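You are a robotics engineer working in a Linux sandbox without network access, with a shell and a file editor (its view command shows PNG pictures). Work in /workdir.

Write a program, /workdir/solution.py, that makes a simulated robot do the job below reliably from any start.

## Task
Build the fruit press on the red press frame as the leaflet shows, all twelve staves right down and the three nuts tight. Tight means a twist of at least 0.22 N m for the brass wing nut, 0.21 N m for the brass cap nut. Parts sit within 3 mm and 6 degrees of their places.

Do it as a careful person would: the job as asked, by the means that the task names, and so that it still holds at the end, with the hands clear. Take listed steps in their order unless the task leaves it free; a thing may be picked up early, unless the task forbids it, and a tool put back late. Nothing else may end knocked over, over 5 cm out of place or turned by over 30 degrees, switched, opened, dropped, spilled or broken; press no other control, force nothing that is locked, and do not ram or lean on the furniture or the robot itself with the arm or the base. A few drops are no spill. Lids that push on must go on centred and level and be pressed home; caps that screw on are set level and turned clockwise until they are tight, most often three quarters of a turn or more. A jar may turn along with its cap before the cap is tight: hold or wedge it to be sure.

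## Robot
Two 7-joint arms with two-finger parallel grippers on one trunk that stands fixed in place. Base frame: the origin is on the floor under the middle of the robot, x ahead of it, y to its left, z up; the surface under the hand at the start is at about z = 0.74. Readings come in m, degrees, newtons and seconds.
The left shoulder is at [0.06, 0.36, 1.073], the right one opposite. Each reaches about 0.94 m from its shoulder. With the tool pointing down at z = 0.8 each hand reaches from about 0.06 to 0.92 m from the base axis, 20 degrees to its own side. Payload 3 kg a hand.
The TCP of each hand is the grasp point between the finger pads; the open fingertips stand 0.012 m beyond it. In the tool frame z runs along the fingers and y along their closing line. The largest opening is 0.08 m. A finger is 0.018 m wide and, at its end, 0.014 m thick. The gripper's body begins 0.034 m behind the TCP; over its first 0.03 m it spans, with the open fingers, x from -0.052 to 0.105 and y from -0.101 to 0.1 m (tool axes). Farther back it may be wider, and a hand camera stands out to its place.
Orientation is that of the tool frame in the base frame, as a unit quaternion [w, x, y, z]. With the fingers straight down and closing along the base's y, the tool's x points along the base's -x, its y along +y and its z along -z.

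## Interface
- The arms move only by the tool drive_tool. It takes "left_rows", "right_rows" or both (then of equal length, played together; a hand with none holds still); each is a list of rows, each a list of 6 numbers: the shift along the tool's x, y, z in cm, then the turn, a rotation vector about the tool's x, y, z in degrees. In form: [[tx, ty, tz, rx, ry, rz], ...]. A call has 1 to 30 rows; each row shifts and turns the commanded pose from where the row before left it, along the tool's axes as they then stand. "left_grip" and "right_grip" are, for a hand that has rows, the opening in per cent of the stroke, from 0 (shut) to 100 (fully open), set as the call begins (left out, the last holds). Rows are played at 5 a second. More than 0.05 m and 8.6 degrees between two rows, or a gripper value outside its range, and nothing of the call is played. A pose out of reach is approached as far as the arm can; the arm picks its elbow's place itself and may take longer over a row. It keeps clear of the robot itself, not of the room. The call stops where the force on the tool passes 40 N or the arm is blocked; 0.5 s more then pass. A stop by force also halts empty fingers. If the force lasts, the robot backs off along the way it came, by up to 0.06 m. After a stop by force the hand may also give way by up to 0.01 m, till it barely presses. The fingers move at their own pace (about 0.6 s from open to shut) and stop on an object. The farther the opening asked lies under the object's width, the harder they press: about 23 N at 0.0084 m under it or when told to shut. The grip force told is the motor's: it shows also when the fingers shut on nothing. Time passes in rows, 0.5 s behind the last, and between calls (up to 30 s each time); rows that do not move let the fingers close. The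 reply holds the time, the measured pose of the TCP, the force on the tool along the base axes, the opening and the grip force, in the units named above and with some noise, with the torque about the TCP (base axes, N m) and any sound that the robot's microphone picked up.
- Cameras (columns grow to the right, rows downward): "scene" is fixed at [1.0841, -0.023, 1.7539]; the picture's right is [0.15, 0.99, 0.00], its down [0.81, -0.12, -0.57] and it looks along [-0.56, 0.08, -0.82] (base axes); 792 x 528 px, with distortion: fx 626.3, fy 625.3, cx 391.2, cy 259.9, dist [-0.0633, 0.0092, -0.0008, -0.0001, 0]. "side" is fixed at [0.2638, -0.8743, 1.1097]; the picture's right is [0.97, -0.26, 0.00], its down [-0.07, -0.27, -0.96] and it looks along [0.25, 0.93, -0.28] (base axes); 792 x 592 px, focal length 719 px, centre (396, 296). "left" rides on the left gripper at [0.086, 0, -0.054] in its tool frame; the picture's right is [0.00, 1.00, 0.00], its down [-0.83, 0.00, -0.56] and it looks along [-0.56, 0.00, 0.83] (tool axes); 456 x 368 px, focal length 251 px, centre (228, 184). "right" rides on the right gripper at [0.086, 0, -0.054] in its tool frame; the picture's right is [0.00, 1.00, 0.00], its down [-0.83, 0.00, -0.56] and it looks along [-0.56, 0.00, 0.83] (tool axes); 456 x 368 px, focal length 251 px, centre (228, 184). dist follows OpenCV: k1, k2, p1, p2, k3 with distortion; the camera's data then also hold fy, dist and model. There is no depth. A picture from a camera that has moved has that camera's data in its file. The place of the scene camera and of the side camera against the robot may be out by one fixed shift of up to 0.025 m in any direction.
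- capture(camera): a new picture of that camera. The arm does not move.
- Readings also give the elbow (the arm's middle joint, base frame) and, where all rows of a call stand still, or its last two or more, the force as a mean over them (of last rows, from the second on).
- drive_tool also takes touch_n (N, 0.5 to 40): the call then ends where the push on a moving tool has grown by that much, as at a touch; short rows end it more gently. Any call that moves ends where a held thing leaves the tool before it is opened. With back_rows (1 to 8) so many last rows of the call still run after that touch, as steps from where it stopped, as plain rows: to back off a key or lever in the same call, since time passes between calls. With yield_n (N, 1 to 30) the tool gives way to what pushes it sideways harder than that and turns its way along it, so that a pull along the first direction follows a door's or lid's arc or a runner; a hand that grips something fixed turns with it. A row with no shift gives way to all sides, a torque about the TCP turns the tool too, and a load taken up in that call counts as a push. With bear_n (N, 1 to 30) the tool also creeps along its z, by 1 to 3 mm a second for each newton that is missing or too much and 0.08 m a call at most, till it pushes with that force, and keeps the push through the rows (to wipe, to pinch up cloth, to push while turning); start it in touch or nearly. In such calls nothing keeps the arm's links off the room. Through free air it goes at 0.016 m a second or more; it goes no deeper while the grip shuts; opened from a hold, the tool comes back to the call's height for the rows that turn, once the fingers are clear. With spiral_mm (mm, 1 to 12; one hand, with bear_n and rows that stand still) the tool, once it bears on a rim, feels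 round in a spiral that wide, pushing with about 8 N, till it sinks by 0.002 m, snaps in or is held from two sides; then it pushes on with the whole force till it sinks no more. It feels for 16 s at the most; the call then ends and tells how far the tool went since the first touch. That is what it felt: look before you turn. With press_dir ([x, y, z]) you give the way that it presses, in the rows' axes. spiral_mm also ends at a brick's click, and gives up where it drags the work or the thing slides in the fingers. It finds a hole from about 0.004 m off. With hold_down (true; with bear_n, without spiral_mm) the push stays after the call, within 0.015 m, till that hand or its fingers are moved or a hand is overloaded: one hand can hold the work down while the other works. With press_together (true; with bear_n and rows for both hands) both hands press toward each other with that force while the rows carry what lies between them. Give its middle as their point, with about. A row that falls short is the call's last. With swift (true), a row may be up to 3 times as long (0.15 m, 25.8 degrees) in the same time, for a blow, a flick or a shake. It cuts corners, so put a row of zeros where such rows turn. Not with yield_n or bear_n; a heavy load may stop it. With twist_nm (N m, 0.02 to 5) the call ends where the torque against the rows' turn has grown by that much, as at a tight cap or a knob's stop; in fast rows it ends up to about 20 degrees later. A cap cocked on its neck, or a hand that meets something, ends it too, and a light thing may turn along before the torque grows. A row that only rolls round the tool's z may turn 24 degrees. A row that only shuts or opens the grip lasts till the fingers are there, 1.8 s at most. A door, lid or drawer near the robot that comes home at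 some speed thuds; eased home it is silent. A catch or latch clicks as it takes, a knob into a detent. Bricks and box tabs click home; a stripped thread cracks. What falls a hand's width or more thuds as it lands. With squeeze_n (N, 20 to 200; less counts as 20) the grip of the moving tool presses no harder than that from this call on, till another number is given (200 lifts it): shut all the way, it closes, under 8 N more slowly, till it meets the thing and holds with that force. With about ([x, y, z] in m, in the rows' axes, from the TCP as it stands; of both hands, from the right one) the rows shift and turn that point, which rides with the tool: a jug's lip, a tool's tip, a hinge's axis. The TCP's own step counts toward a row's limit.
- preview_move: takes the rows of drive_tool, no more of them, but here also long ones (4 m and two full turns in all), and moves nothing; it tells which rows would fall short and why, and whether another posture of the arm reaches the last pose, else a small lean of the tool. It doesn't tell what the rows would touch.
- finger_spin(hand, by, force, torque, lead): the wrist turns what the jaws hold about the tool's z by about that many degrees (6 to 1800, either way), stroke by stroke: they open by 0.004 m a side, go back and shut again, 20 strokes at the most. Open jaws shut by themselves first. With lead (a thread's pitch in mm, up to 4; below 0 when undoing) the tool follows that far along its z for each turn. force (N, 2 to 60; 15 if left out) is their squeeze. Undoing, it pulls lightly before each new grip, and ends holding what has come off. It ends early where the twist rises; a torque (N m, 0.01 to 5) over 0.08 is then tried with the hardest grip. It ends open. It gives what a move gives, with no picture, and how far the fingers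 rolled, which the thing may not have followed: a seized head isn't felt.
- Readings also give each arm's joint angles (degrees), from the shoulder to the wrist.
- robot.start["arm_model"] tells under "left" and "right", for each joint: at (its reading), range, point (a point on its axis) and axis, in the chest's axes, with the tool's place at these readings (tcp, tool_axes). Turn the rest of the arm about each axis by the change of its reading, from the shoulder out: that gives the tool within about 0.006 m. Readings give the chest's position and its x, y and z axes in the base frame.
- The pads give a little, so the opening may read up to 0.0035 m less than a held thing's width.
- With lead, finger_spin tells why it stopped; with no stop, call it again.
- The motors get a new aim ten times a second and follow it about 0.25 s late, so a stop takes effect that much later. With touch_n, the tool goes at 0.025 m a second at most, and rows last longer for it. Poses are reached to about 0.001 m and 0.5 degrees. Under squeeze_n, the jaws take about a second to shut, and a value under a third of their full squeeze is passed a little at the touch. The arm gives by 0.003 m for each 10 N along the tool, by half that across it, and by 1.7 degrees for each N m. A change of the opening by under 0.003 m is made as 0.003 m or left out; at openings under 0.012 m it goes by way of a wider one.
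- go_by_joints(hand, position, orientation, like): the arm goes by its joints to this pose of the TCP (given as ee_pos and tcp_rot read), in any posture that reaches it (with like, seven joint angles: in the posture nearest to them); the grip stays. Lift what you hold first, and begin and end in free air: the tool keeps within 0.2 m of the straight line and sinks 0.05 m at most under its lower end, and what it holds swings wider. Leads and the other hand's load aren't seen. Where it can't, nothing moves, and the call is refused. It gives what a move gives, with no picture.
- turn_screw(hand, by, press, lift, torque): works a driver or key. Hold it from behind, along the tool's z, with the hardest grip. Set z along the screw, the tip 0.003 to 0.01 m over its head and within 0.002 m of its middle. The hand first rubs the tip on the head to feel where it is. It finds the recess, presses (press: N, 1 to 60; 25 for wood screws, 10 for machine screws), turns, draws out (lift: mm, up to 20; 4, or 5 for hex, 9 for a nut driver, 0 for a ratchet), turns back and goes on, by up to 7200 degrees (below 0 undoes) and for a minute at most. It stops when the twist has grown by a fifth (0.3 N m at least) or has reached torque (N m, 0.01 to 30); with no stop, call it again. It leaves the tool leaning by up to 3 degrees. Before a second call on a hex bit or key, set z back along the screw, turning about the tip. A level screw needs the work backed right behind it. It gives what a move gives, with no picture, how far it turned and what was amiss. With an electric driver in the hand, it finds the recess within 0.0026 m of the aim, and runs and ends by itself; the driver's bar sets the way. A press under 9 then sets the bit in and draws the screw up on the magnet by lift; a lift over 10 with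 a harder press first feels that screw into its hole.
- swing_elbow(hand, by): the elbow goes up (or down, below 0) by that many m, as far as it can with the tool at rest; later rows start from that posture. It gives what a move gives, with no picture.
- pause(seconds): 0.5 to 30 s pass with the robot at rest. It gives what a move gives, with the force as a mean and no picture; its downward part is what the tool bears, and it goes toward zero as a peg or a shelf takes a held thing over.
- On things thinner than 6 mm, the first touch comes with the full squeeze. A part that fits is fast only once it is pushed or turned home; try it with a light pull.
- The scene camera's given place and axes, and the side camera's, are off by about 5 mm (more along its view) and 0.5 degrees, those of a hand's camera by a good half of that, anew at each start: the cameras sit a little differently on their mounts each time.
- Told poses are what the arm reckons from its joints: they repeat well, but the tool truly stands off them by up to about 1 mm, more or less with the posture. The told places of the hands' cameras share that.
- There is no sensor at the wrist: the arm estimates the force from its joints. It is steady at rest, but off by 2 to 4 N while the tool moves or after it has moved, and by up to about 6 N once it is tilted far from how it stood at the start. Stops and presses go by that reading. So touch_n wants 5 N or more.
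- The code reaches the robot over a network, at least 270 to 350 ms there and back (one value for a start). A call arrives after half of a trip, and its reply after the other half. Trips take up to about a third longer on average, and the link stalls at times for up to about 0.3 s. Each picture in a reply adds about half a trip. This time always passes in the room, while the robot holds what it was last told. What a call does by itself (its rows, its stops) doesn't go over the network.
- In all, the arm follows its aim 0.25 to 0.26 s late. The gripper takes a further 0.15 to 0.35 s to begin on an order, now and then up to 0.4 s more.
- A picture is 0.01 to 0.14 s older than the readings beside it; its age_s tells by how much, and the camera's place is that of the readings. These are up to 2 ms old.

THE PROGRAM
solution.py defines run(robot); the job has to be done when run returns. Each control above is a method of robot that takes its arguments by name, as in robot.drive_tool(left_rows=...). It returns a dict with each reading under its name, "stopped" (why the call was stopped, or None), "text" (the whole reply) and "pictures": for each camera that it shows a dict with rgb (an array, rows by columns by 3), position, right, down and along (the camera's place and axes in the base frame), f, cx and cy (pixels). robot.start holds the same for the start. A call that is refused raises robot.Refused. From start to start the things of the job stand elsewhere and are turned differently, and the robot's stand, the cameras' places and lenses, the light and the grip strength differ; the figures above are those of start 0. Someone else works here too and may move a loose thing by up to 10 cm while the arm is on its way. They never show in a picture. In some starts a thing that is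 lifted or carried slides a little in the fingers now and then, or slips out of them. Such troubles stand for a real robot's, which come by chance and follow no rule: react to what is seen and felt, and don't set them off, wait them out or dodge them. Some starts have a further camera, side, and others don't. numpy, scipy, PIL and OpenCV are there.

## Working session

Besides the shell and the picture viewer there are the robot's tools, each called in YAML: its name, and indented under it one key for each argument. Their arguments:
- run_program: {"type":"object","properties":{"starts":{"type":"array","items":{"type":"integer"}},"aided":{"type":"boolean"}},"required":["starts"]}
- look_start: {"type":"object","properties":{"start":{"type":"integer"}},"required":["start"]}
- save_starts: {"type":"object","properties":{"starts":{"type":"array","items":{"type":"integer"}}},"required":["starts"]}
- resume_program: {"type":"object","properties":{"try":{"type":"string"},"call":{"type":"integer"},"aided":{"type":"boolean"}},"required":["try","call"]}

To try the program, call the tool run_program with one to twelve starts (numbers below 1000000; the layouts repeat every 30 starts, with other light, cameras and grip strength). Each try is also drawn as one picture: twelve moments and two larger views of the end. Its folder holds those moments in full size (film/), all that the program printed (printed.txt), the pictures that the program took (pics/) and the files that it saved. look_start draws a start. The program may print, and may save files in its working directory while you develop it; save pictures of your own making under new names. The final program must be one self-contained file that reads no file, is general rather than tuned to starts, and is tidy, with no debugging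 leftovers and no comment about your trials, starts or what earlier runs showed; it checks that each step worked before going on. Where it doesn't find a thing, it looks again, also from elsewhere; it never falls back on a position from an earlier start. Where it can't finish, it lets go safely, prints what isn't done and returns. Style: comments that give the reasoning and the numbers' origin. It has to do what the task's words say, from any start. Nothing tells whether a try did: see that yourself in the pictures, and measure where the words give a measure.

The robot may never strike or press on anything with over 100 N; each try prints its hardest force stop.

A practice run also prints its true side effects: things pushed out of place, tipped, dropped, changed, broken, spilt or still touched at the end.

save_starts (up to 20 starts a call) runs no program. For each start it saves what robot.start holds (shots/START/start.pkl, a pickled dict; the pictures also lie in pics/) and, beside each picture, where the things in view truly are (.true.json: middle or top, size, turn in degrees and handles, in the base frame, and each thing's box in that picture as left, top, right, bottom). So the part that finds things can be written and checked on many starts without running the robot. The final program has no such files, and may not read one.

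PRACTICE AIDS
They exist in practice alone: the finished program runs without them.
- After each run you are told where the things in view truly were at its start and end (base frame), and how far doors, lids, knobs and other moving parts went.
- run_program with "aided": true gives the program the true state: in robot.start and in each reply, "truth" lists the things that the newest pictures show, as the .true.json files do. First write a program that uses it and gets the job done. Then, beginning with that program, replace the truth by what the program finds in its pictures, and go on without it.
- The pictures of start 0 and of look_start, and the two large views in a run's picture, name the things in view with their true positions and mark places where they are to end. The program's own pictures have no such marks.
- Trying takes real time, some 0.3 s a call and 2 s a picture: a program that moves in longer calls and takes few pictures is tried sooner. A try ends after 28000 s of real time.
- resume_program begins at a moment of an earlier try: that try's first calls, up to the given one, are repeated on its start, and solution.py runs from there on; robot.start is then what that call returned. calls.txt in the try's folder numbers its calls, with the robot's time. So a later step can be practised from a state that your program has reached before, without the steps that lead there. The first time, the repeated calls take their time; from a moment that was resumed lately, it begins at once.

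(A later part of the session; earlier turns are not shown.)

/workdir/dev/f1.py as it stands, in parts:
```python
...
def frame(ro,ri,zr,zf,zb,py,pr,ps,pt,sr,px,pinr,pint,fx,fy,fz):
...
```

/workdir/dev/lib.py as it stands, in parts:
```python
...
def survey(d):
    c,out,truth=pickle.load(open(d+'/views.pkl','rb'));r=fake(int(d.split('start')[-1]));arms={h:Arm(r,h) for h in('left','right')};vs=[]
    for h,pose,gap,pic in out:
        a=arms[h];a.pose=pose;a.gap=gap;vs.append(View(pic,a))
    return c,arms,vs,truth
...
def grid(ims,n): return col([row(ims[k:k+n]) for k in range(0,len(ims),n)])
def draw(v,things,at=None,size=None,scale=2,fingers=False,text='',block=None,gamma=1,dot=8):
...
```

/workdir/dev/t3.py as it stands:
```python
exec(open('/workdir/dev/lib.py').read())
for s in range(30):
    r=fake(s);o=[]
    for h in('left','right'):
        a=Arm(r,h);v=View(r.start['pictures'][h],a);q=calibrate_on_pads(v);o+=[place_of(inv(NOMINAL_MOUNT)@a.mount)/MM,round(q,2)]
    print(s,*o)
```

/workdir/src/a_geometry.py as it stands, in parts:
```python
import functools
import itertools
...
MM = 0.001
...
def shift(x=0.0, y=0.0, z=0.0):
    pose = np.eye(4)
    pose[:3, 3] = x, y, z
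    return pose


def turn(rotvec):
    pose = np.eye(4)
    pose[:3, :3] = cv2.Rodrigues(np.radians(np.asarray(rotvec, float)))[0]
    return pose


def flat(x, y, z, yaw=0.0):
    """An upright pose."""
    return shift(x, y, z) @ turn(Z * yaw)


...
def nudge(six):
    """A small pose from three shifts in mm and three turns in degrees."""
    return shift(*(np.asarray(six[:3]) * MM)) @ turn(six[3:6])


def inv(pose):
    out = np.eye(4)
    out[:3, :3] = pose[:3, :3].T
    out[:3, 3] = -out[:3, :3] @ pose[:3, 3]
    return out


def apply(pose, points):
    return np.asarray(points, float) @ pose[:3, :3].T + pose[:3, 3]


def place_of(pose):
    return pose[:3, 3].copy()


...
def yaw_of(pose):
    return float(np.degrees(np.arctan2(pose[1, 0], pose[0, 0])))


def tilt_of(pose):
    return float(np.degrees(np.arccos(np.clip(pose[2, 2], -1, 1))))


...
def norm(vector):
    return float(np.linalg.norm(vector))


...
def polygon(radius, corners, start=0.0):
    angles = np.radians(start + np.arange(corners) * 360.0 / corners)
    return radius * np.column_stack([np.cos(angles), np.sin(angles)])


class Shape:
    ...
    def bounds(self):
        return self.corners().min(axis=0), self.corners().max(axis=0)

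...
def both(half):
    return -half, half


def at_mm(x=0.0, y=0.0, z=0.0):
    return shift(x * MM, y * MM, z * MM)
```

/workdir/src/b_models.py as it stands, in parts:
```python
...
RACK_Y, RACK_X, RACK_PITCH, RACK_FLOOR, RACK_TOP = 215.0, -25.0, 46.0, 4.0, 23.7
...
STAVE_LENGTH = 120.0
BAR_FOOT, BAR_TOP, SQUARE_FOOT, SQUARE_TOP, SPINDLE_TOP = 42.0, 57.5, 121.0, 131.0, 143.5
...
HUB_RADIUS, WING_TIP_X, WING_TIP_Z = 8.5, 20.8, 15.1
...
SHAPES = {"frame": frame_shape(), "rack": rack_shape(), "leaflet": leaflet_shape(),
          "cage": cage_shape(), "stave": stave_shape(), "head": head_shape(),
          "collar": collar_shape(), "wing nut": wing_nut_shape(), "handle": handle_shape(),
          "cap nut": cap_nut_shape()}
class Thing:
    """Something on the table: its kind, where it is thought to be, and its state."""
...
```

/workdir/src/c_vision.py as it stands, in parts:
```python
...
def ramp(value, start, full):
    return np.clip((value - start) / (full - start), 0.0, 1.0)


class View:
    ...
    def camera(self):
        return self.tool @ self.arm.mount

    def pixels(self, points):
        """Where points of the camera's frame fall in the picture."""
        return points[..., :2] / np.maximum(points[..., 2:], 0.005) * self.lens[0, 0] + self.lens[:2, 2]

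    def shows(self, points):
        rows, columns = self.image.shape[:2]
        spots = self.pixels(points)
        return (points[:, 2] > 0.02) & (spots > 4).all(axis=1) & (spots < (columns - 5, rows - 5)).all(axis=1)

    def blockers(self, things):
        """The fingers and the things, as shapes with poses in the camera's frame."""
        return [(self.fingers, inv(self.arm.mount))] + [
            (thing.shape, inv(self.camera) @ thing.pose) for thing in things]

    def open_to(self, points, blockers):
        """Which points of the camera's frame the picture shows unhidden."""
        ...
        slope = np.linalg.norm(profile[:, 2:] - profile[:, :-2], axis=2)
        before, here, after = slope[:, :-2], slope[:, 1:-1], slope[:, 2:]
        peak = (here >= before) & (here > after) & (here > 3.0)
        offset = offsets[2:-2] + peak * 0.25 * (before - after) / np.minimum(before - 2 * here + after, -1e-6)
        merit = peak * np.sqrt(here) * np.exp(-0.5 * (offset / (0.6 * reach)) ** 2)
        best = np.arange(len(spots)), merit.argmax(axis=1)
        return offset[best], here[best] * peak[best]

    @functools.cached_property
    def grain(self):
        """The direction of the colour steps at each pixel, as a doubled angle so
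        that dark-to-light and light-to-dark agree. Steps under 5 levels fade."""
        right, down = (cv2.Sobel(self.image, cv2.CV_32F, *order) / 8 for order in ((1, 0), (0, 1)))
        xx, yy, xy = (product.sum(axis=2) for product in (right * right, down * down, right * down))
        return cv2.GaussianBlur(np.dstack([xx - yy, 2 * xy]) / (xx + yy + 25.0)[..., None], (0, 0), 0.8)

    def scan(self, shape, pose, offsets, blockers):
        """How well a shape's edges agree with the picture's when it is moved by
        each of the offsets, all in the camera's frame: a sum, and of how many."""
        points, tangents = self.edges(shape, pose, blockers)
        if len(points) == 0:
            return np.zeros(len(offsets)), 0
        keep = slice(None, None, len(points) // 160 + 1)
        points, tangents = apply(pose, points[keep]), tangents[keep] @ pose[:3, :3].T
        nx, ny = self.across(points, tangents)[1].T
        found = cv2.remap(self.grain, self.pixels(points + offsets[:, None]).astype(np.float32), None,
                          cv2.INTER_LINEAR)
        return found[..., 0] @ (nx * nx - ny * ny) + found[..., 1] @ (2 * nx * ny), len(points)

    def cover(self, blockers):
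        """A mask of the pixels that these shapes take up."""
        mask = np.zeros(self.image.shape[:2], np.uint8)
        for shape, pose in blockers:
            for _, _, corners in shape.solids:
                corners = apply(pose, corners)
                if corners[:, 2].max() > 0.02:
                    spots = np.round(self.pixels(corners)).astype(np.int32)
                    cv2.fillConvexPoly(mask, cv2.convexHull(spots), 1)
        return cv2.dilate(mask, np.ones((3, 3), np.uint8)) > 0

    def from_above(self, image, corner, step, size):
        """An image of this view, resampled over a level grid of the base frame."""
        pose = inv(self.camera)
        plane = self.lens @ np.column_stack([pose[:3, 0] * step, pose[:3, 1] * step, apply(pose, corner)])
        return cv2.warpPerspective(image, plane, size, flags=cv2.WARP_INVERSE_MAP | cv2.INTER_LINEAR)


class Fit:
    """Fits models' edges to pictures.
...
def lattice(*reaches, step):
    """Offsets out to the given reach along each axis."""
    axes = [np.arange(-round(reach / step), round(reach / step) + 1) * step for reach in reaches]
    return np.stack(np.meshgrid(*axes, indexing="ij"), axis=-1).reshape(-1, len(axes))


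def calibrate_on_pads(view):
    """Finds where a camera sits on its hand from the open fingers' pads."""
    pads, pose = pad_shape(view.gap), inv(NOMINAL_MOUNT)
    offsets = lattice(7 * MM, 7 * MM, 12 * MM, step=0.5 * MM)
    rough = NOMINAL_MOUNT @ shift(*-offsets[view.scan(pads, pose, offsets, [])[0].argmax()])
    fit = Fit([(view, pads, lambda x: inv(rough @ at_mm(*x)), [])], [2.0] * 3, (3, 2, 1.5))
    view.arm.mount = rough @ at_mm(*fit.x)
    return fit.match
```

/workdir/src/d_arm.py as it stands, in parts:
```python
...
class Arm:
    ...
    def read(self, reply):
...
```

```bash
cd /workdir; sed -i 's/offsets = lattice(7 \* MM, 7 \* MM, 12 \* MM, step=0.5 \* MM)/offsets = lattice(7 * MM, 7 * MM, 12 * MM, step=0.6 * MM)/' src/c_vision.py; python3 dev/t2.py; python3 dev/t3.py
```

```text
runs/008_start0 [0.55 0.   0.76]
left [-0.52   0.557 -2.198] 0.9402907693697248
right [-0.782 -1.425  2.535] 0.7893917059128142
left [-0.463  0.736 -2.361] [ 0.122 -0.018  0.022] [-0.562 -0.431 -0.42  -0.053] 0.89 3379 0.38
right [-0.325 -0.98   2.198] [ 0.273 -0.295 -0.08 ] [-0.268 -0.016  0.382  0.016] 0.78 3378 0.46
1.4036400318145752
runs/008_start10 [0.5  0.   0.76]
left [1.056 0.752 3.561] 0.7534884010320331
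right [ 1.538 -2.701  1.9  ] 0.847766303230994
left [1.443 0.904 3.767] [ 0.178 -0.359 -0.253] [-0.814 -0.312 -0.179 -0.122] 0.87 3390 0.53
right [ 1.487 -2.707  1.995] [-0.028  0.015 -0.019] [-0.312 -0.121  0.301  0.072] 0.71 3403 0.63
1.4054107666015625
runs/008_start16 [0.5  0.05 0.76]
left [-3.894 -0.356  1.674] 0.8700600018706632
right [-0.529 -1.61  -8.207] 0.6682560802016637
left [-3.729 -0.293  1.656] [0.063 0.007 0.159] [-0.517 -0.131 -0.242 -0.045] 0.86 3410 0.57
right [-0.561 -1.555 -7.952] [0.171 0.261 0.444] [-0.221  0.346  0.539  0.005] 0.72 3388 0.33
1.3979532718658447
runs/008_start2 [ 0.5  -0.05  0.76]
left [ 1.47  -1.816 -0.938] 0.8192850753780986
right [-1.056 -0.152 -7.08 ] 0.7669986396300285
left [ 1.621 -1.922 -1.095] [-0.17  -0.255 -0.3  ] [ 0.312 -0.322  0.178  0.021] 0.89 3369 0.39
right [-1.602  0.201 -7.1  ] [0.252 0.335 0.129] [-0.357  0.282 -0.072  0.122] 0.87 3415 0.47
1.3862440586090088
runs/008_start25 [0.6  0.   0.76]
left [-0.621 -0.875 -0.703] 0.8640023299831592
right [-0.548 -1.449  0.75 ] 0.759113360508879
left [-0.802 -0.972 -0.807] [-0.067 -0.036 -0.231] [-0.62  -0.346 -0.131 -0.091] 0.79 3315 0.55
right [-1.229 -1.589  0.722] [-0.052  0.153 -0.364] [-0.016  0.236  0.997  0.049] 0.71 3329 0.54
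1.4812917709350586
runs/008_start5 [ 0.55 -0.05  0.76]
left [ 0.457 -1.034  6.14 ] 0.8886502200784964
right [ 0.702 -1.892  6.178] 0.8289611035633855
left [ 1.448 -0.95   6.106] [ 0.044 -0.453  0.154] [ 0.052 -0.262  0.157  0.008] 0.9 3370 0.67
right [ 0.649 -1.987  6.201] [-0.081  0.117  0.14 ] [ 0.025 -0.14   0.197  0.01 ] 0.84 3377 0.37
1.3903782367706299
0 [-0.517  0.581 -2.28 ] 0.92 [-0.734 -1.386  2.466] 0.82
1 [ 2.012  1.457 -6.959] 0.77 [-0.992  1.745 -1.163] 0.92
2 [ 1.475 -1.824 -1.036] 0.74 [-1.094 -0.344 -6.927] 0.79
3 [ 0.137 -0.309 -2.924] 0.88 [ 0.197 -0.575 -1.31 ] 0.84
4 [-3.582 -0.587 -5.518] 0.79 [ 2.433  0.906 -3.442] 0.9
5 [ 0.424 -0.973  6.194] 0.9 [ 0.693 -1.818  6.047] 0.86
6 [-0.079  0.396 -0.653] 0.92 [ 2.385  1.493 -2.586] 0.93
7 [-0.835  0.57  -3.297] 0.95 [ 1.002 -0.166  3.208] 0.92
8 [-0.259  0.004 -3.925] 0.89 [ 0.416 -1.601  1.457] 0.86
9 [ 3.327 -1.551 -2.793] 0.86 [-0.338  0.172  2.881] 0.79
10 [1.059 0.833 3.514] 0.77 [ 1.512 -2.732  1.882] 0.89
11 [ 1.318  2.524 -4.194] 0.87 [-0.058 -1.68  -6.441] 0.9
12 [-1.406  0.891  3.336] 0.81 [ 2.153 -1.256  6.522] 0.89
13 [-3.127  0.628 -3.16 ] 0.91 [-0.12   2.256 -4.814] 0.84
14 [ 0.961 -0.533  0.888] 0.91 [-0.282 -2.098  1.382] 0.9
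15 [-0.421  0.394 -4.138] 0.88 [ 0.493  1.967 -8.575] 0.95
16 [-3.889 -0.385  1.566] 0.97 [-0.552 -1.548 -8.263] 0.71
17 [-0.136  0.041 -3.768] 0.9 [ 0.974  0.882 -1.834] 0.94
18 [0.384 0.606 4.925] 0.96 [ 0.149 -1.874 -0.41 ] 0.9
19 [-0.774 -1.283 -1.26 ] 0.92 [ 0.702 -1.258  1.295] 0.76
20 [1.385 0.539 4.022] 0.88 [-1.579 -2.441  2.158] 0.89
21 [-1.208 -0.636  1.521] 0.9 [-1.613  2.504  0.033] 0.93
22 [-0.873 -1.689  7.315] 0.8 [ 1.492  1.295 -0.222] 0.77
23 [-0.12  -1.858 -1.325] 0.91 [ 1.973 -0.433  2.245] 0.83
24 [ 1.954 -2.997 -1.647] 0.7 [ 0.203 -1.715  2.092] 0.89
25 [-0.573 -0.818 -0.988] 0.8 [-0.499 -1.552  0.681] 0.77
26 [ 0.304 -0.999 -0.99 ] 0.75 [ 1.094  1.058 -1.025] 0.79
27 [ 0.701 -0.305  3.71 ] 0.87 [-1.165  1.545 -2.396] 0.8
28 [ 2.864  3.143 -6.725] 0.81 [-0.84  -0.849 -0.128] 0.86
29 [-1.486  2.313 -1.03 ] 0.83 [ 3.087 -0.485 -1.58 ] 0.91
```

```bash
cd /workdir; sed -i 's/lattice(7 \* MM, 7 \* MM, 12 \* MM, step=0.6 \* MM)/lattice(7 * MM, 7 * MM, 15 * MM, step=0.6 * MM)/' src/c_vision.py; cat > dev/t4.py <<'E'
exec(open('/workdir/dev/lib.py').read())
ims=[];import collections;S=collections.defaultdict(list)
for d in sorted(glob.glob('runs/008_*')):
    c,arms,vs,truth=survey(d)
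    for h,a in arms.items():
        mine=[v for v in vs if v.arm is a];calibrate_on_pads(mine[0])
        for k,v in enumerate(mine):
            L=np.log(v.image+6)
            P=np.c_[lattice(.25,.5,step=.01)+c[:2],np.full(51*101,.74)];P=apply(inv(v.camera),P);P=P[v.open_to(P,v.blockers([]))];uv=np.round(v.pixels(P)).astype(int)
            tab=np.median(L[uv[:,1],uv[:,0]],0);L-=tab
            F=np.dstack([L.mean(2),L[...,0]-L[...,1],L[...,1]-L[...,2]])
            if k==0: print(d[-7:],h,np.exp(tab)-6,end=' ')
            else: print(round(float(np.exp(tab).mean()-6)),end=' ')
            def smp(n,P):
                P=apply(inv(v.camera),np.array(P));P=P[v.open_to(P,v.blockers([]))];uv=np.round(v.pixels(P)).astype(int);S[n]+=list(F[uv[:,1],uv[:,0]])
            ring=lambda r,z,n=12:np.c_[polygon(r*MM,n,15),np.full(n,z*MM)]
            smp('tray',ring(60,45)+[c[0],c[1],.74])
            for t in truth:
                p=np.array([*t['centre'][:2],.74])
                if 'collar' in t['name']: smp('collar',ring(8,8)+p);smp('aroundcollar',ring(20,0)+p)
                if 'cage' in t['name']: smp('cage',ring(68,80)+p)
                if 'stave' in t['name']: smp('stavetop',[p+Z*.124]);smp('stave',[p+Z*.08])
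            if 'start25' in d and k in(0,1) and h=='right' or 'start0' in d and k==0 and h=='left':
                ims+=[v.image[...,::-1].astype('u1')]+[cv2.applyColorMap(np.clip(F[...,i]*128+128,0,255).astype('u1'),cv2.COLORMAP_TURBO) for i in range(3)]
            if k==0:
                m=(F[...,2]>.6)&(F[...,1]<.5);m=cv2.erode(m.astype('u1'),np.ones((2,2)))>0;S['brass']+=list(F[m])
        print()
for n,a in S.items(): print(n,len(a),np.percentile(a,[5,25,50,75,95],axis=0).T.round(2).tolist())
cv2.imwrite('v/s.png',grid(ims,4))
E
python3 dev/t4.py
```

```text
_start0 left [115.779 107.301 101.649] 101 98 102 96 
_start0 right [106.454  98.972  99.139] 105 103 107 107 
start10 left [118.929 121.321 130.46 ] 128 123 140 131 
start10 right [109.884 114.284 124.719] 125 102 121 119 
start16 left [119.426 117.062 114.472] 116 109 113 121 
start16 right [110.555 109.671 114.527] 134 116 117 117 
_start2 left [123.999 127.023 130.7  ] 121 112 125 116 
_start2 right [105.681 110.85  118.271] 129 121 113 106 
start25 left [106.247  98.305  97.121] 97 102 99 101 
start25 right [102.979 100.871 103.459] 97 98 102 90 
_start5 left [103.724 100.365 104.929] 101 104 96 97 
_start5 right [105.832  99.154 100.946] 100 102 95 107 
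tray 632 [[-0.13, -0.07, -0.02, 0.04, 0.1], [0.6, 0.68, 0.73, 0.79, 0.86], [-0.0, 0.02, 0.04, 0.05, 0.07]]
cage 211 [[-1.84, -1.22, -0.93, -0.57, -0.28], [-0.14, -0.08, -0.06, -0.03, -0.01], [-0.09, -0.06, -0.03, -0.02, 0.02]]
stavetop 551 [[0.26, 0.38, 0.42, 0.47, 0.52], [0.08, 0.13, 0.16, 0.18, 0.2], [0.18, 0.26, 0.29, 0.31, 0.33]]
stave 598 [[-0.59, -0.35, -0.21, -0.02, 0.19], [0.15, 0.19, 0.21, 0.23, 0.26], [0.23, 0.3, 0.33, 0.35, 0.38]]
collar 1248 [[0.28, 0.5, 0.58, 0.67, 0.79], [-0.1, -0.07, -0.04, -0.02, 0.02], [-0.05, -0.03, -0.02, 0.01, 0.04]]
aroundcollar 1260 [[-0.39, -0.19, -0.11, -0.04, 0.21], [-0.11, -0.09, -0.06, -0.04, 0.21], [-0.07, -0.06, -0.04, -0.03, 0.02]]
brass 1580 [[-0.61, -0.08, 0.07, 0.19, 0.31], [0.15, 0.18, 0.19, 0.21, 0.26], [0.62, 0.67, 0.7, 0.74, 0.88]]
```

View /workdir/v/s.png

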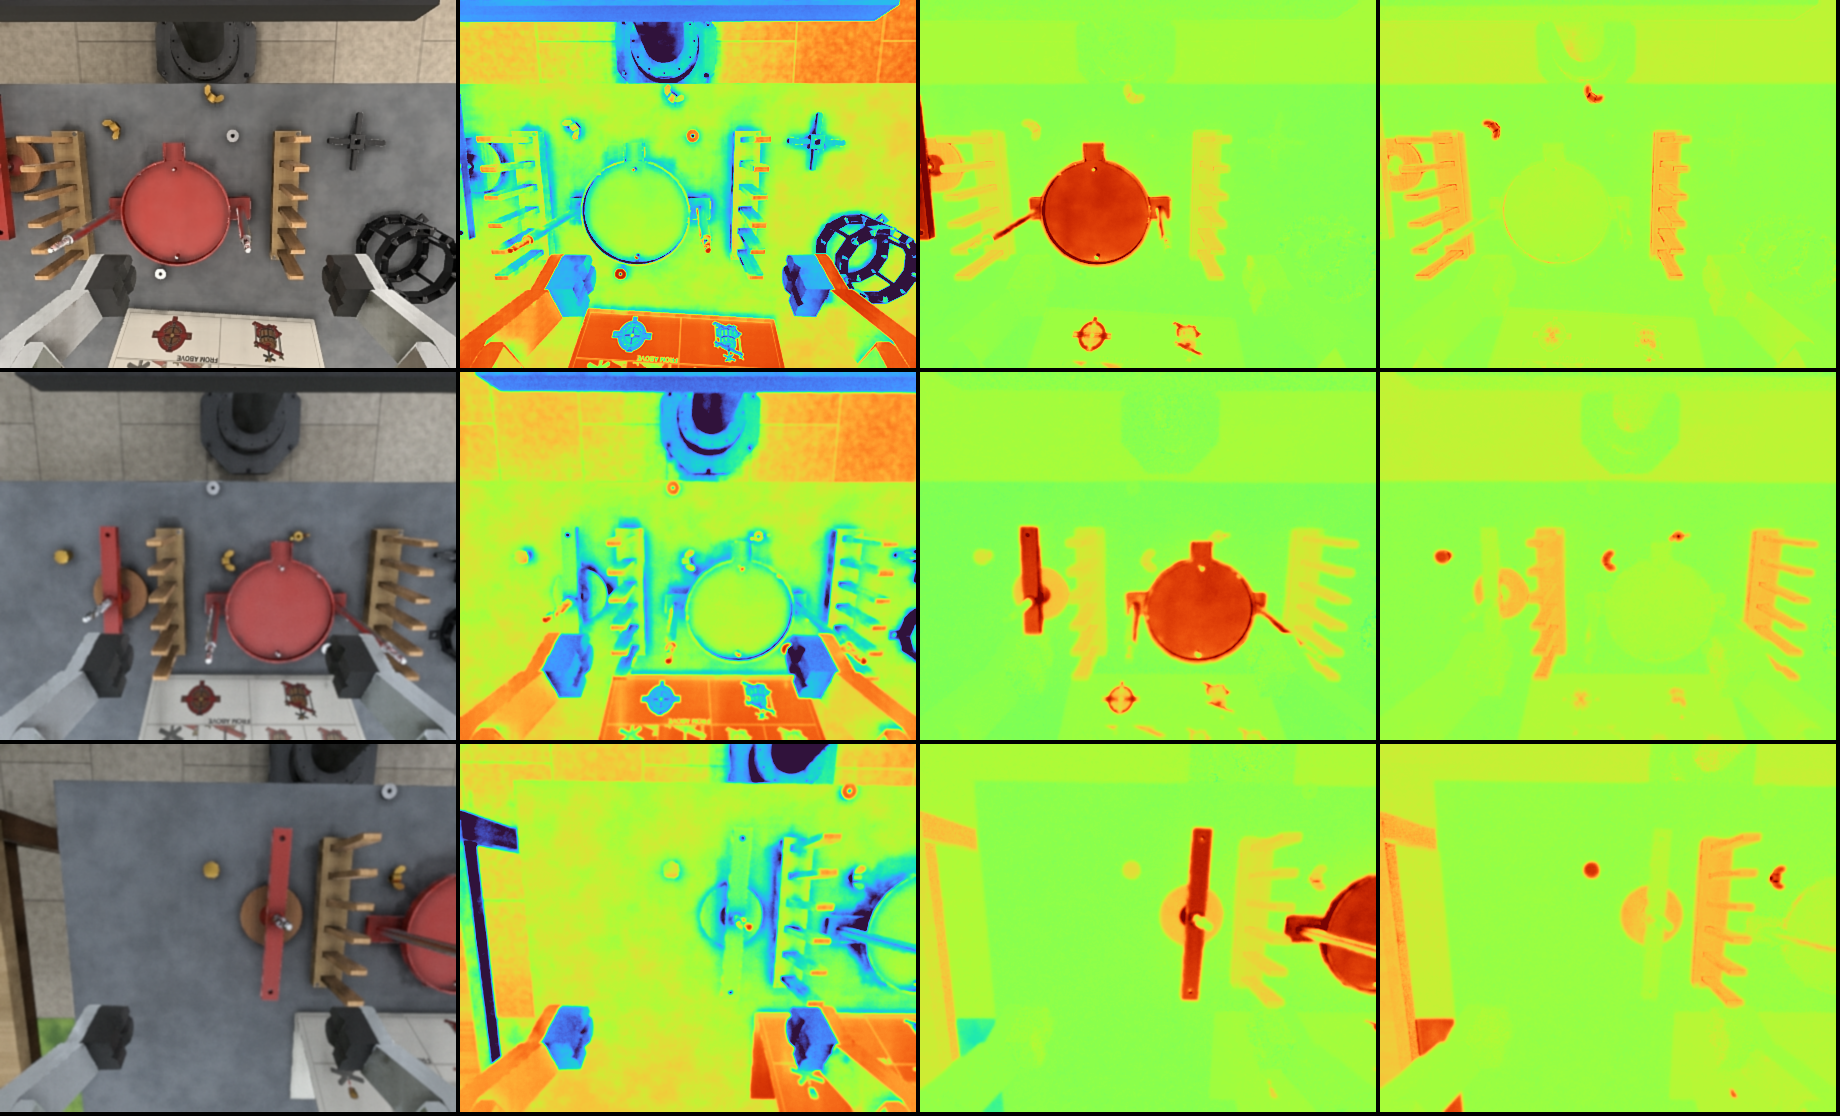

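```bash
cd /workdir; python3 - <<'E'
s=open('/workdir/src/c_vision.py').read()
s=s.replace('''    def from_above(self,''','''    @functools.cached_property
    def tints(self):
        """How much each pixel looks like each material, from 0 to 1. Exposure and
        cast differ, so the colours are taken against the grey table's: as log
        ratios the paint is 0.7 redder, brass 0.7 and beech 0.3 yellower, steel
        0.5 lighter and the black parts 0.6 or more darker."""
        logs = np.log(self.image + 6.0)
        logs = np.dstack([logs.mean(axis=2), logs[..., 0] - logs[..., 1], logs[..., 1] - logs[..., 2]])
        plain = (np.abs(logs[..., 1:]) < 0.2).all(axis=2) & ~self.cover(self.blockers([]))
        light, red, yellow = np.moveaxis(logs - np.median(logs[plain | ~plain.any()], axis=0), 2, 0)
        paint, brass = ramp(red, 0.35, 0.55), ramp(yellow, 0.42, 0.58)
        grey = (1 - ramp(red, 0.12, 0.25)) * (1 - ramp(yellow, 0.14, 0.26))
        return {"red": paint, "brass": brass * (1 - paint) * ramp(red, 0.0, 0.08),
                "wood": ramp(yellow, 0.12, 0.22) * (1 - brass) * (1 - paint),
                "black": ramp(-light, 0.15, 0.5) * grey, "white": ramp(light, 0.1, 0.35) * grey}

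    def overlap(self, thing, others):
        """How well the pixels of a thing's colour, on it and round it, make up its outline."""
        own = self.cover(self.blockers([thing])[1:], 1)
        around = cv2.dilate(own.astype(np.uint8), np.ones((9, 9), np.uint8)) > 0
        around &= ~self.cover(self.blockers(others))
        tint = self.tints[LOOKS[thing.kind].colour]
        return np.array([(tint * own)[around].sum(), np.maximum(tint, own)[around].sum()])

    def from_above(self,''')
s=s.replace("def cover(self, blockers):","def cover(self, blockers, margin=3):").replace("np.ones((3, 3), np.uint8)) > 0","np.ones((margin, margin), np.uint8)) > 0")
s+='''

def ring(radius, z, count=12, start=0.0):
    return np.column_stack([polygon(radius, count, start), np.full(count, z)])


def spread_out(xs, ys, z):
    return np.array([(x, y, z) for x in xs for y in ys], float)


@dataclasses.dataclass
class Looks:
    """How to spot a kind of part: points (mm) that have its colour and points
    just outside it, the steps of the search, and the ways it may rest. Each
    rest is a pose on the table and the turn after which it looks the same."""
    colour: str
    inside: np.ndarray
    outside: np.ndarray
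    step: float
    yaws: range
    rests: tuple
    yaw_step: float = 4.0


UPRIGHT = np.eye(4)
WING_NUT_LYING = at_mm(y=12.0, z=HUB_RADIUS) @ turn(X * 90)
STAVE_LYING = at_mm(x=-STAVE_LENGTH / 2, z=5.0) @ turn(Y * 90)
CROSS = np.vstack([ring(radius, 10, 4) for radius in (10, 25, 38, 50)])
LOOKS = {
    "frame": Looks("red", np.vstack([ring(50, 45, 6), ring(98, 55)]), ring(116, 55, 12, 15), 5, range(1),
                   ((UPRIGHT, 360),), 2.0),
    "leaflet": Looks("white", np.vstack([spread_out([0.58 * z], range(-195, 196, 65), z) for z in (15, 70)]),
                     np.vstack([spread_out([-15], range(-195, 196, 65), 0),
                                *(spread_out([0.58 * z], both(235), z) for z in (10, 40, 70))]),
                     8, range(-20, 21, 4), ((UPRIGHT, 360),), 1.0),
    "cage": Looks("black", np.vstack([ring(66, 82), ring(66, 8)]),
                  np.vstack([ring(95, 88), ring(90, 0), ring(20, 44, 4)]), 6, range(1), ((UPRIGHT, 180),), 2.5),
    "head": Looks("red", spread_out(range(-132, 133, 24), both(7), BAR_TOP),
                  np.vstack([spread_out((-120, -60, 60, 120), both(27), BAR_TOP),
                             spread_out(both(152), (-7, 0, 7), BAR_TOP)]), 5, range(0, 180, 4), ((UPRIGHT, 180),), 1.0),
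    "stave": Looks("wood", spread_out(range(-52, 53, 13), both(7), 10),
                   np.vstack([spread_out((-45, 0, 45), both(24), 5), spread_out(both(70), both(7), 5)]),
                   4, range(0, 180, 8), ((STAVE_LYING, 180),), 2.0),
    "collar": Looks("white", ring(8, 8), np.vstack([ring(18, 4, 8), ring(0, 8, 3)]), 2, range(1), ((UPRIGHT, 1),)),
    "wing nut": Looks("brass", np.vstack([ring(6, 12, 6), ring(12, 12, 8)]), ring(30, 8, 8), 3, range(1),
                      ((WING_NUT_LYING, 360), (UPRIGHT, 180)), 10.0),
    "handle": Looks("black", CROSS, np.vstack([ring(radius, 6, 4, 45) for radius in (35, 50)] + [ring(72, 6, 4)]),
                    3, range(0, 90, 7), ((UPRIGHT, 90),), 2.0),
    "cap nut": Looks("brass", np.vstack([ring(4, 22, 4), ring(10, 20, 8)]), ring(24, 12, 8), 3, range(1),
                     ((UPRIGHT, 36),), 9.0),
}


def spot_by_colour(kind, views, others, middle, reach, count):
    """The likeliest places of a part within reach of middle, as upright poses."""
    looks = LOOKS[kind]
    step = looks.step * MM
    corner, cells = middle - (reach, reach, 0), int(2 * reach / step) + 1
    tints = [(view.tints[looks.colour] * ~view.cover(view.blockers(others))).astype(np.float32) for view in views]

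    def share(points):
        return sum(view.from_above(tint, corner + point, step, (cells, cells))
                   for view, tint in zip(views, tints) for point in points) / len(points)

    scores = np.array([share(apply(turn(Z * yaw), looks.inside * MM)) - share(apply(turn(Z * yaw), looks.outside * MM))
                       for yaw in looks.yaws])
    best = scores.max(axis=0)
    peaks = np.argwhere((best == ndimage.maximum_filter(best, 9)) & (best > 0.15))
    peaks = sorted(peaks, key=lambda cell: -best[tuple(cell)])[:count]
    return [flat(*(corner + (column * step, line * step, 0)), looks.yaws[scores[:, line, column].argmax()])
            for line, column in peaks]


def refine(thing, views, others, spreads=(5, 5, 0.3, 0.1, 0.1, 6), reaches=(3, 2, 1.5)):
    """Fits a thing's pose to pictures; the spreads are along and about the base's axes."""
    start, middle = thing.pose, shift(*apply(thing.pose, np.mean(thing.shape.bounds(), axis=0)))

    def pose_of(x):
        return middle @ nudge(x) @ inv(middle) @ start

    fit = Fit([(view, thing.shape, lambda x, back=inv(view.camera): back @ pose_of(x), view.blockers(others))
               for view in views], spreads, reaches)
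    return pose_of(fit.x), fit


def match_edges(kind, views, others, poses, reach, keep=3):
    """Tries poses, each shifted level by up to reach, and fits the best few. Gives
    the best as a Thing, rated from 0 to 1 by its edges and by its colour."""
    nearest = min(norm(place_of(view.camera) - place_of(poses[0])) for view in views)
    level = lattice(reach, reach, 0, step=max(nearest / views[0].lens[0, 0], reach / 12))
    blockers = [view.blockers(others) for view in views]
    tried = []
    for pose in poses:
        scans = [view.scan(SHAPES[kind], inv(view.camera) @ pose, level @ view.camera[:3, :3], hide)
                 for view, hide in zip(views, blockers)]
        score = sum(total for total, _ in scans) / (sum(count for _, count in scans) + 10)
        tried.append((score.max(), shift(*level[score.argmax()]) @ pose))
    found = []
    scores = [-1.0] + [score for score, _ in tried] + [-1.0]
    peaks = [item for item, before, after in zip(tried, scores, scores[2:]) if item[0] >= max(before, after)]
    for _, pose in sorted(peaks, key=lambda item: -item[0])[:keep]:
        thing = Thing(kind, pose)
        thing.pose, fit = refine(thing, views, others)
        shared, joined = sum(view.overlap(thing, others) for view in views)
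        thing.edges, thing.colour = fit.match * fit.count / (fit.count + 10), shared / (joined + 1)
        thing.rating = (thing.edges + thing.colour) / 2
        found.append(thing)
    return max(found, key=lambda thing: thing.rating)


def find(kind, views, others, middle, reach, count=3):
    """Candidates for a part lying on the table round middle, the best first."""
    looks, found = LOOKS[kind], []
    for spot in spot_by_colour(kind, views, others, middle, reach, count):
        showing = [view for view in views if view.shows(apply(inv(view.camera), [place_of(spot)]))[0]] or views
        poses = []
        for rest, period in looks.rests:
            span = period if len(looks.yaws) == 1 else 2 * looks.yaws.step
            poses += [spot @ turn(Z * yaw) @ rest for yaw in np.arange(-span / 2, span / 2, looks.yaw_step)]
        found.append(match_edges(kind, showing, others, poses, (looks.step + 5) * MM, 6 if kind == "cage" else 3))
    return sorted(found, key=lambda thing: -thing.rating)
'''
open('/workdir/src/c_vision.py','w').write(s)
s=open('/workdir/src/a_geometry.py').read().replace('import functools','import dataclasses\nimport functools');open('/workdir/src/a_geometry.py','w').write(s)
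E
cat > dev/t5.py <<'E'
exec(open('/workdir/dev/lib.py').read())
def rig(frame):
    racks=[Thing('rack',frame.pose@at_mm(RACK_X,s*RACK_Y),'fixed') for s in(-1,1)]
    staves=[Thing('stave',r.pose@at_mm((k-2.5)*RACK_PITCH,0,RACK_FLOOR)) for r in racks for k in range(6)]
    return racks,staves
ims=[]
for d in sorted(glob.glob('runs/008_*')):
    c,arms,vs,truth=survey(d);print(d,c)
    for h,a in arms.items(): calibrate_on_pads([v for v in vs if v.arm is a][0])
    things=[];V=[vs[k] for k in(0,1,2,4,5,6)]
    for kind,n in(('frame',1),('leaflet',1),('head',1),('cage',1),('handle',1),('cap nut',1),('wing nut',2),('collar',2)):
        t0=time.time();F=find(kind,V[:1] if kind=='frame' else V,things,np.array([.55,0,.74]) if kind!='leaflet' else c+[.3,0,-.02],.7 if kind!='leaflet' else .25,n+2)
        print(' ',kind,round(time.time()-t0,1),*[f'({t.pose[0,3]:.3f} {t.pose[1,3]:.3f} {yaw_of(t.pose):.0f}/{tilt_of(t.pose):.0f} e{t.edges:.2f} c{t.colour:.2f})' for t in F])
        things+=F[:n]
        if kind=='frame': things+=sum(rig(F[0]),[])
    ims+=[draw(vs[k],things,scale=1,dot=4) for k in(1,4,5)]
cv2.imwrite('v/s.png',grid(ims[:12],3))
E
python3 dev/t5.py
```

```text
runs/008_start0 [0.55 0.   0.76]
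  frame 1.9 (0.550 -0.001 -0/0 e0.84 c0.89) (0.559 -0.078 -128/0 e0.19 c0.61) (0.542 0.070 -32/0 e0.21 c0.52)
  leaflet 0.5 (0.798 0.083 -4/0 e0.70 c0.76) (0.796 0.040 -4/0 e0.55 c0.68) (0.790 -0.049 -4/0 e0.48 c0.59)
  head 6.0 (0.461 -0.329 178/0 e0.65 c0.68) (0.393 -0.327 178/0 e0.32 c0.46) (0.338 -0.331 8/0 e0.17 c0.33)
  cage 10.4 (0.641 0.451 46/0 e0.80 c0.76) (0.227 0.060 36/0 e0.18 c0.50) (0.447 -0.123 -15/0 e0.19 c0.18)
  handle 2.6 (0.414 0.355 -3/0 e0.76 c0.54) (0.552 0.168 51/0 e0.19 c0.44) (0.522 0.176 75/0 e0.17 c0.35)
  cap nut 0.4 (0.579 -0.430 -0/0 e0.63 c0.66) (0.329 0.076 -6/0 e0.44 c0.43) (0.395 -0.120 -17/0 e0.42 c0.39)
  wing nut 2.4 (0.335 0.063 -125/90 e0.72 c0.66) (0.381 -0.117 32/90 e0.69 c0.67)
  collar 0.5 (0.402 0.109 -0/0 e0.80 c0.65) (0.697 -0.048 -0/0 e0.66 c0.61) (0.291 0.284 -1/0 e0.28 c0.44) (0.291 0.296 -0/0 e0.30 c0.37)
runs/008_start10 [0.5  0.   0.76]
  frame 2.1 (0.500 0.003 -0/0 e0.80 c0.90) (0.510 -0.069 172/0 e0.19 c0.53) (0.497 0.086 141/0 e0.17 c0.49)
  leaflet 0.5 (0.769 -0.081 7/0 e0.72 c0.72) (0.762 -0.019 6/0 e0.54 c0.63) (0.756 0.033 6/0 e0.53 c0.60)
  head 6.2 (0.408 -0.314 178/0 e0.54 c0.68) (0.481 -0.317 177/0 e0.24 c0.47) (0.331 -0.310 5/0 e0.17 c0.41)
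  cage 13.1 (0.546 0.382 71/0 e0.68 c0.74) (0.406 -0.314 -90/0 e0.21 c0.27) (0.398 0.125 25/0 e0.17 c0.18)
  handle 2.6 (0.350 0.369 85/0 e0.74 c0.55) (0.482 0.174 77/0 e0.19 c0.46) (0.200 0.006 33/0 e0.11 c0.48)
  cap nut 0.5 (0.414 -0.465 13/0 e0.63 c0.61) (0.335 -0.128 -0/0 e0.44 c0.42) (0.316 -0.009 9/0 e0.37 c0.44)
  wing nut 2.4 (0.317 -0.022 -148/90 e0.60 c0.66) (0.322 -0.124 85/90 e0.60 c0.62)
  collar 0.6 (0.291 0.239 -1/0 e0.69 c0.64) (0.352 0.080 -0/0 e0.76 c0.56) (0.243 0.257 -0/0 e0.25 c0.40) (0.242 0.287 -0/0 e0.24 c0.39)
runs/008_start16 [0.5  0.05 0.76]
  frame 2.2 (0.500 0.050 0/0 e0.79 c0.91) (0.471 0.027 17/0 e0.24 c0.67) (0.494 0.124 141/0 e0.19 c0.53)
  leaflet 0.5 (0.726 -0.089 9/0 e0.73 c0.71) (0.716 -0.022 9/0 e0.47 c0.60) (0.707 0.037 9/0 e0.40 c0.52)
  head 6.3 (0.490 -0.272 174/0 e0.67 c0.70) (0.388 -0.261 -6/0 e0.29 c0.38) (0.337 -0.257 174/0 e0.23 c0.27)
  cage 12.3 (0.674 0.475 21/0 e0.78 c0.76) (0.485 -0.272 -43/0 e0.18 c0.25) (0.393 0.177 13/0 e0.15 c0.16)
  handle 2.6 (0.404 0.435 39/0 e0.69 c0.57) (0.187 -0.016 0/0 e0.18 c0.53) (0.477 0.230 82/0 e0.18 c0.52)
  cap nut 0.4 (0.583 -0.391 -1/0 e0.68 c0.62) (0.388 -0.019 0/0 e0.38 c0.41) (0.295 0.282 -3/0 e0.36 c0.42)
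  wing nut 2.2 (0.300 0.272 -143/90 e0.62 c0.65) (0.381 -0.010 46/90 e0.61 c0.61)
  collar 0.5 (0.338 0.071 -1/0 e0.77 c0.69) (0.650 -0.063 -1/0 e0.73 c0.72) (0.641 -0.062 -0/0 e0.40 c0.30) (0.241 0.310 -1/0 e0.25 c0.42)
runs/008_start2 [ 0.5  -0.05  0.76]
  frame 1.7 (0.498 -0.048 -0/0 e0.86 c0.89) (0.511 -0.101 176/0 e0.26 c0.62) (0.497 0.034 141/0 e0.23 c0.49)
  leaflet 0.5 (0.761 0.017 -2/0 e0.72 c0.72) (0.764 -0.036 -0/0 e0.45 c0.65) (0.764 -0.090 -0/0 e0.44 c0.58)
  head 5.7 (0.609 -0.502 94/0 e0.72 c0.58) (0.606 -0.466 94/0 e0.38 c0.50) (0.508 -0.387 1/0 e0.10 c0.07)
  cage 13.7 (0.586 0.358 -11/0 e0.73 c0.74) (0.390 0.200 49/0 e0.25 c0.23) (0.408 0.077 -17/0 e0.21 c0.16)
  handle 2.8 (0.342 0.273 73/0 e0.68 c0.54) (0.307 0.283 24/0 e0.30 c0.35) (0.210 0.001 46/0 e0.18 c0.41)
  cap nut 0.4 (0.455 -0.453 1/0 e0.67 c0.67) (0.321 0.071 3/0 e0.43 c0.43) (0.348 -0.119 -8/0 e0.47 c0.36)
  wing nut 2.4 (0.308 0.078 51/90 e0.60 c0.56) (0.358 -0.109 -85/90 e0.55 c0.56)
  collar 0.5 (0.572 0.110 -1/0 e0.64 c0.65) (0.440 -0.187 -1/0 e0.66 c0.61) (0.239 0.313 -1/0 e0.28 c0.39) (0.241 0.214 -0/0 e0.24 c0.42)
runs/008_start25 [0.6  0.   0.76]
  frame 1.6 (0.599 -0.001 -0/0 e0.73 c0.88) (0.599 -0.001 -0/0 e0.73 c0.88) (0.594 0.070 -19/0 e0.18 c0.52)
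  leaflet 0.4 (0.768 -0.055 -0/0 e0.63 c0.78) (0.768 -0.001 -0/0 e0.47 c0.68) (0.768 0.071 -0/0 e0.44 c0.62)
  head 5.3 (0.576 -0.321 178/0 e0.60 c0.68) (0.618 -0.322 178/0 e0.36 c0.58) (0.511 -0.319 -2/0 e0.31 c0.48)
  cage 9.1 (0.665 0.434 3/0 e0.64 c0.73) (0.278 0.048 50/0 e0.15 c0.44) (0.490 0.122 -5/0 e0.14 c0.21)
  handle 2.5 (0.498 0.380 87/0 e0.58 c0.55) (0.759 -0.043 -0/0 e0.24 c0.50) (0.759 0.055 -1/0 e0.25 c0.47)
  cap nut 0.4 (0.497 -0.429 12/0 e0.60 c0.62) (0.459 0.046 -20/0 e0.38 c0.27) (0.510 -0.090 -11/0 e0.35 c0.28)
  wing nut 2.2 (0.506 -0.110 -179/90 e0.55 c0.63) (0.457 0.041 -74/0 e0.55 c0.43)
  collar 0.5 (0.702 0.117 -1/0 e0.61 c0.76) (0.362 -0.129 -1/0 e0.63 c0.64) (0.341 0.269 -1/0 e0.21 c0.42) (0.341 0.237 -0/0 e0.21 c0.37)
runs/008_start5 [ 0.55 -0.05  0.76]
  frame 1.8 (0.551 -0.047 0/0 e0.87 c0.88) (0.566 -0.021 -56/0 e0.21 c0.65) (0.543 0.042 144/0 e0.18 c0.47)
  leaflet 0.4 (0.809 -0.117 -13/0 e0.82 c0.77) (0.839 0.012 -13/0 e0.60 c0.66) (0.778 -0.251 -13/0 e0.60 c0.65)
  head 5.0 (0.665 -0.460 82/0 e0.67 c0.61) (0.756 -0.415 -4/0 e0.15 c0.26) (0.570 -0.386 173/0 e0.09 c0.08)
  cage 9.5 (0.725 0.331 41/0 e0.73 c0.75) (0.230 -0.061 -27/0 e0.18 c0.52) (0.483 0.079 76/0 e0.23 c0.26)
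  handle 2.4 (0.461 0.330 61/0 e0.49 c0.59) (0.445 0.140 7/0 e0.29 c0.41) (0.526 0.122 80/0 e0.17 c0.44)
  cap nut 0.4 (0.397 -0.366 -11/0 e0.60 c0.66) (0.378 -0.091 -2/0 e0.48 c0.39) (0.430 0.042 -21/0 e0.43 c0.37)
  wing nut 2.3 (0.361 -0.085 55/90 e0.64 c0.63) (0.426 0.030 139/90 e0.64 c0.60)
  collar 0.5 (0.434 0.101 -1/0 e0.71 c0.63) (0.394 -0.194 -0/0 e0.59 c0.58) (0.290 0.295 -0/0 e0.32 c0.41) (0.434 0.091 -0/0 e0.39 c0.32)
```

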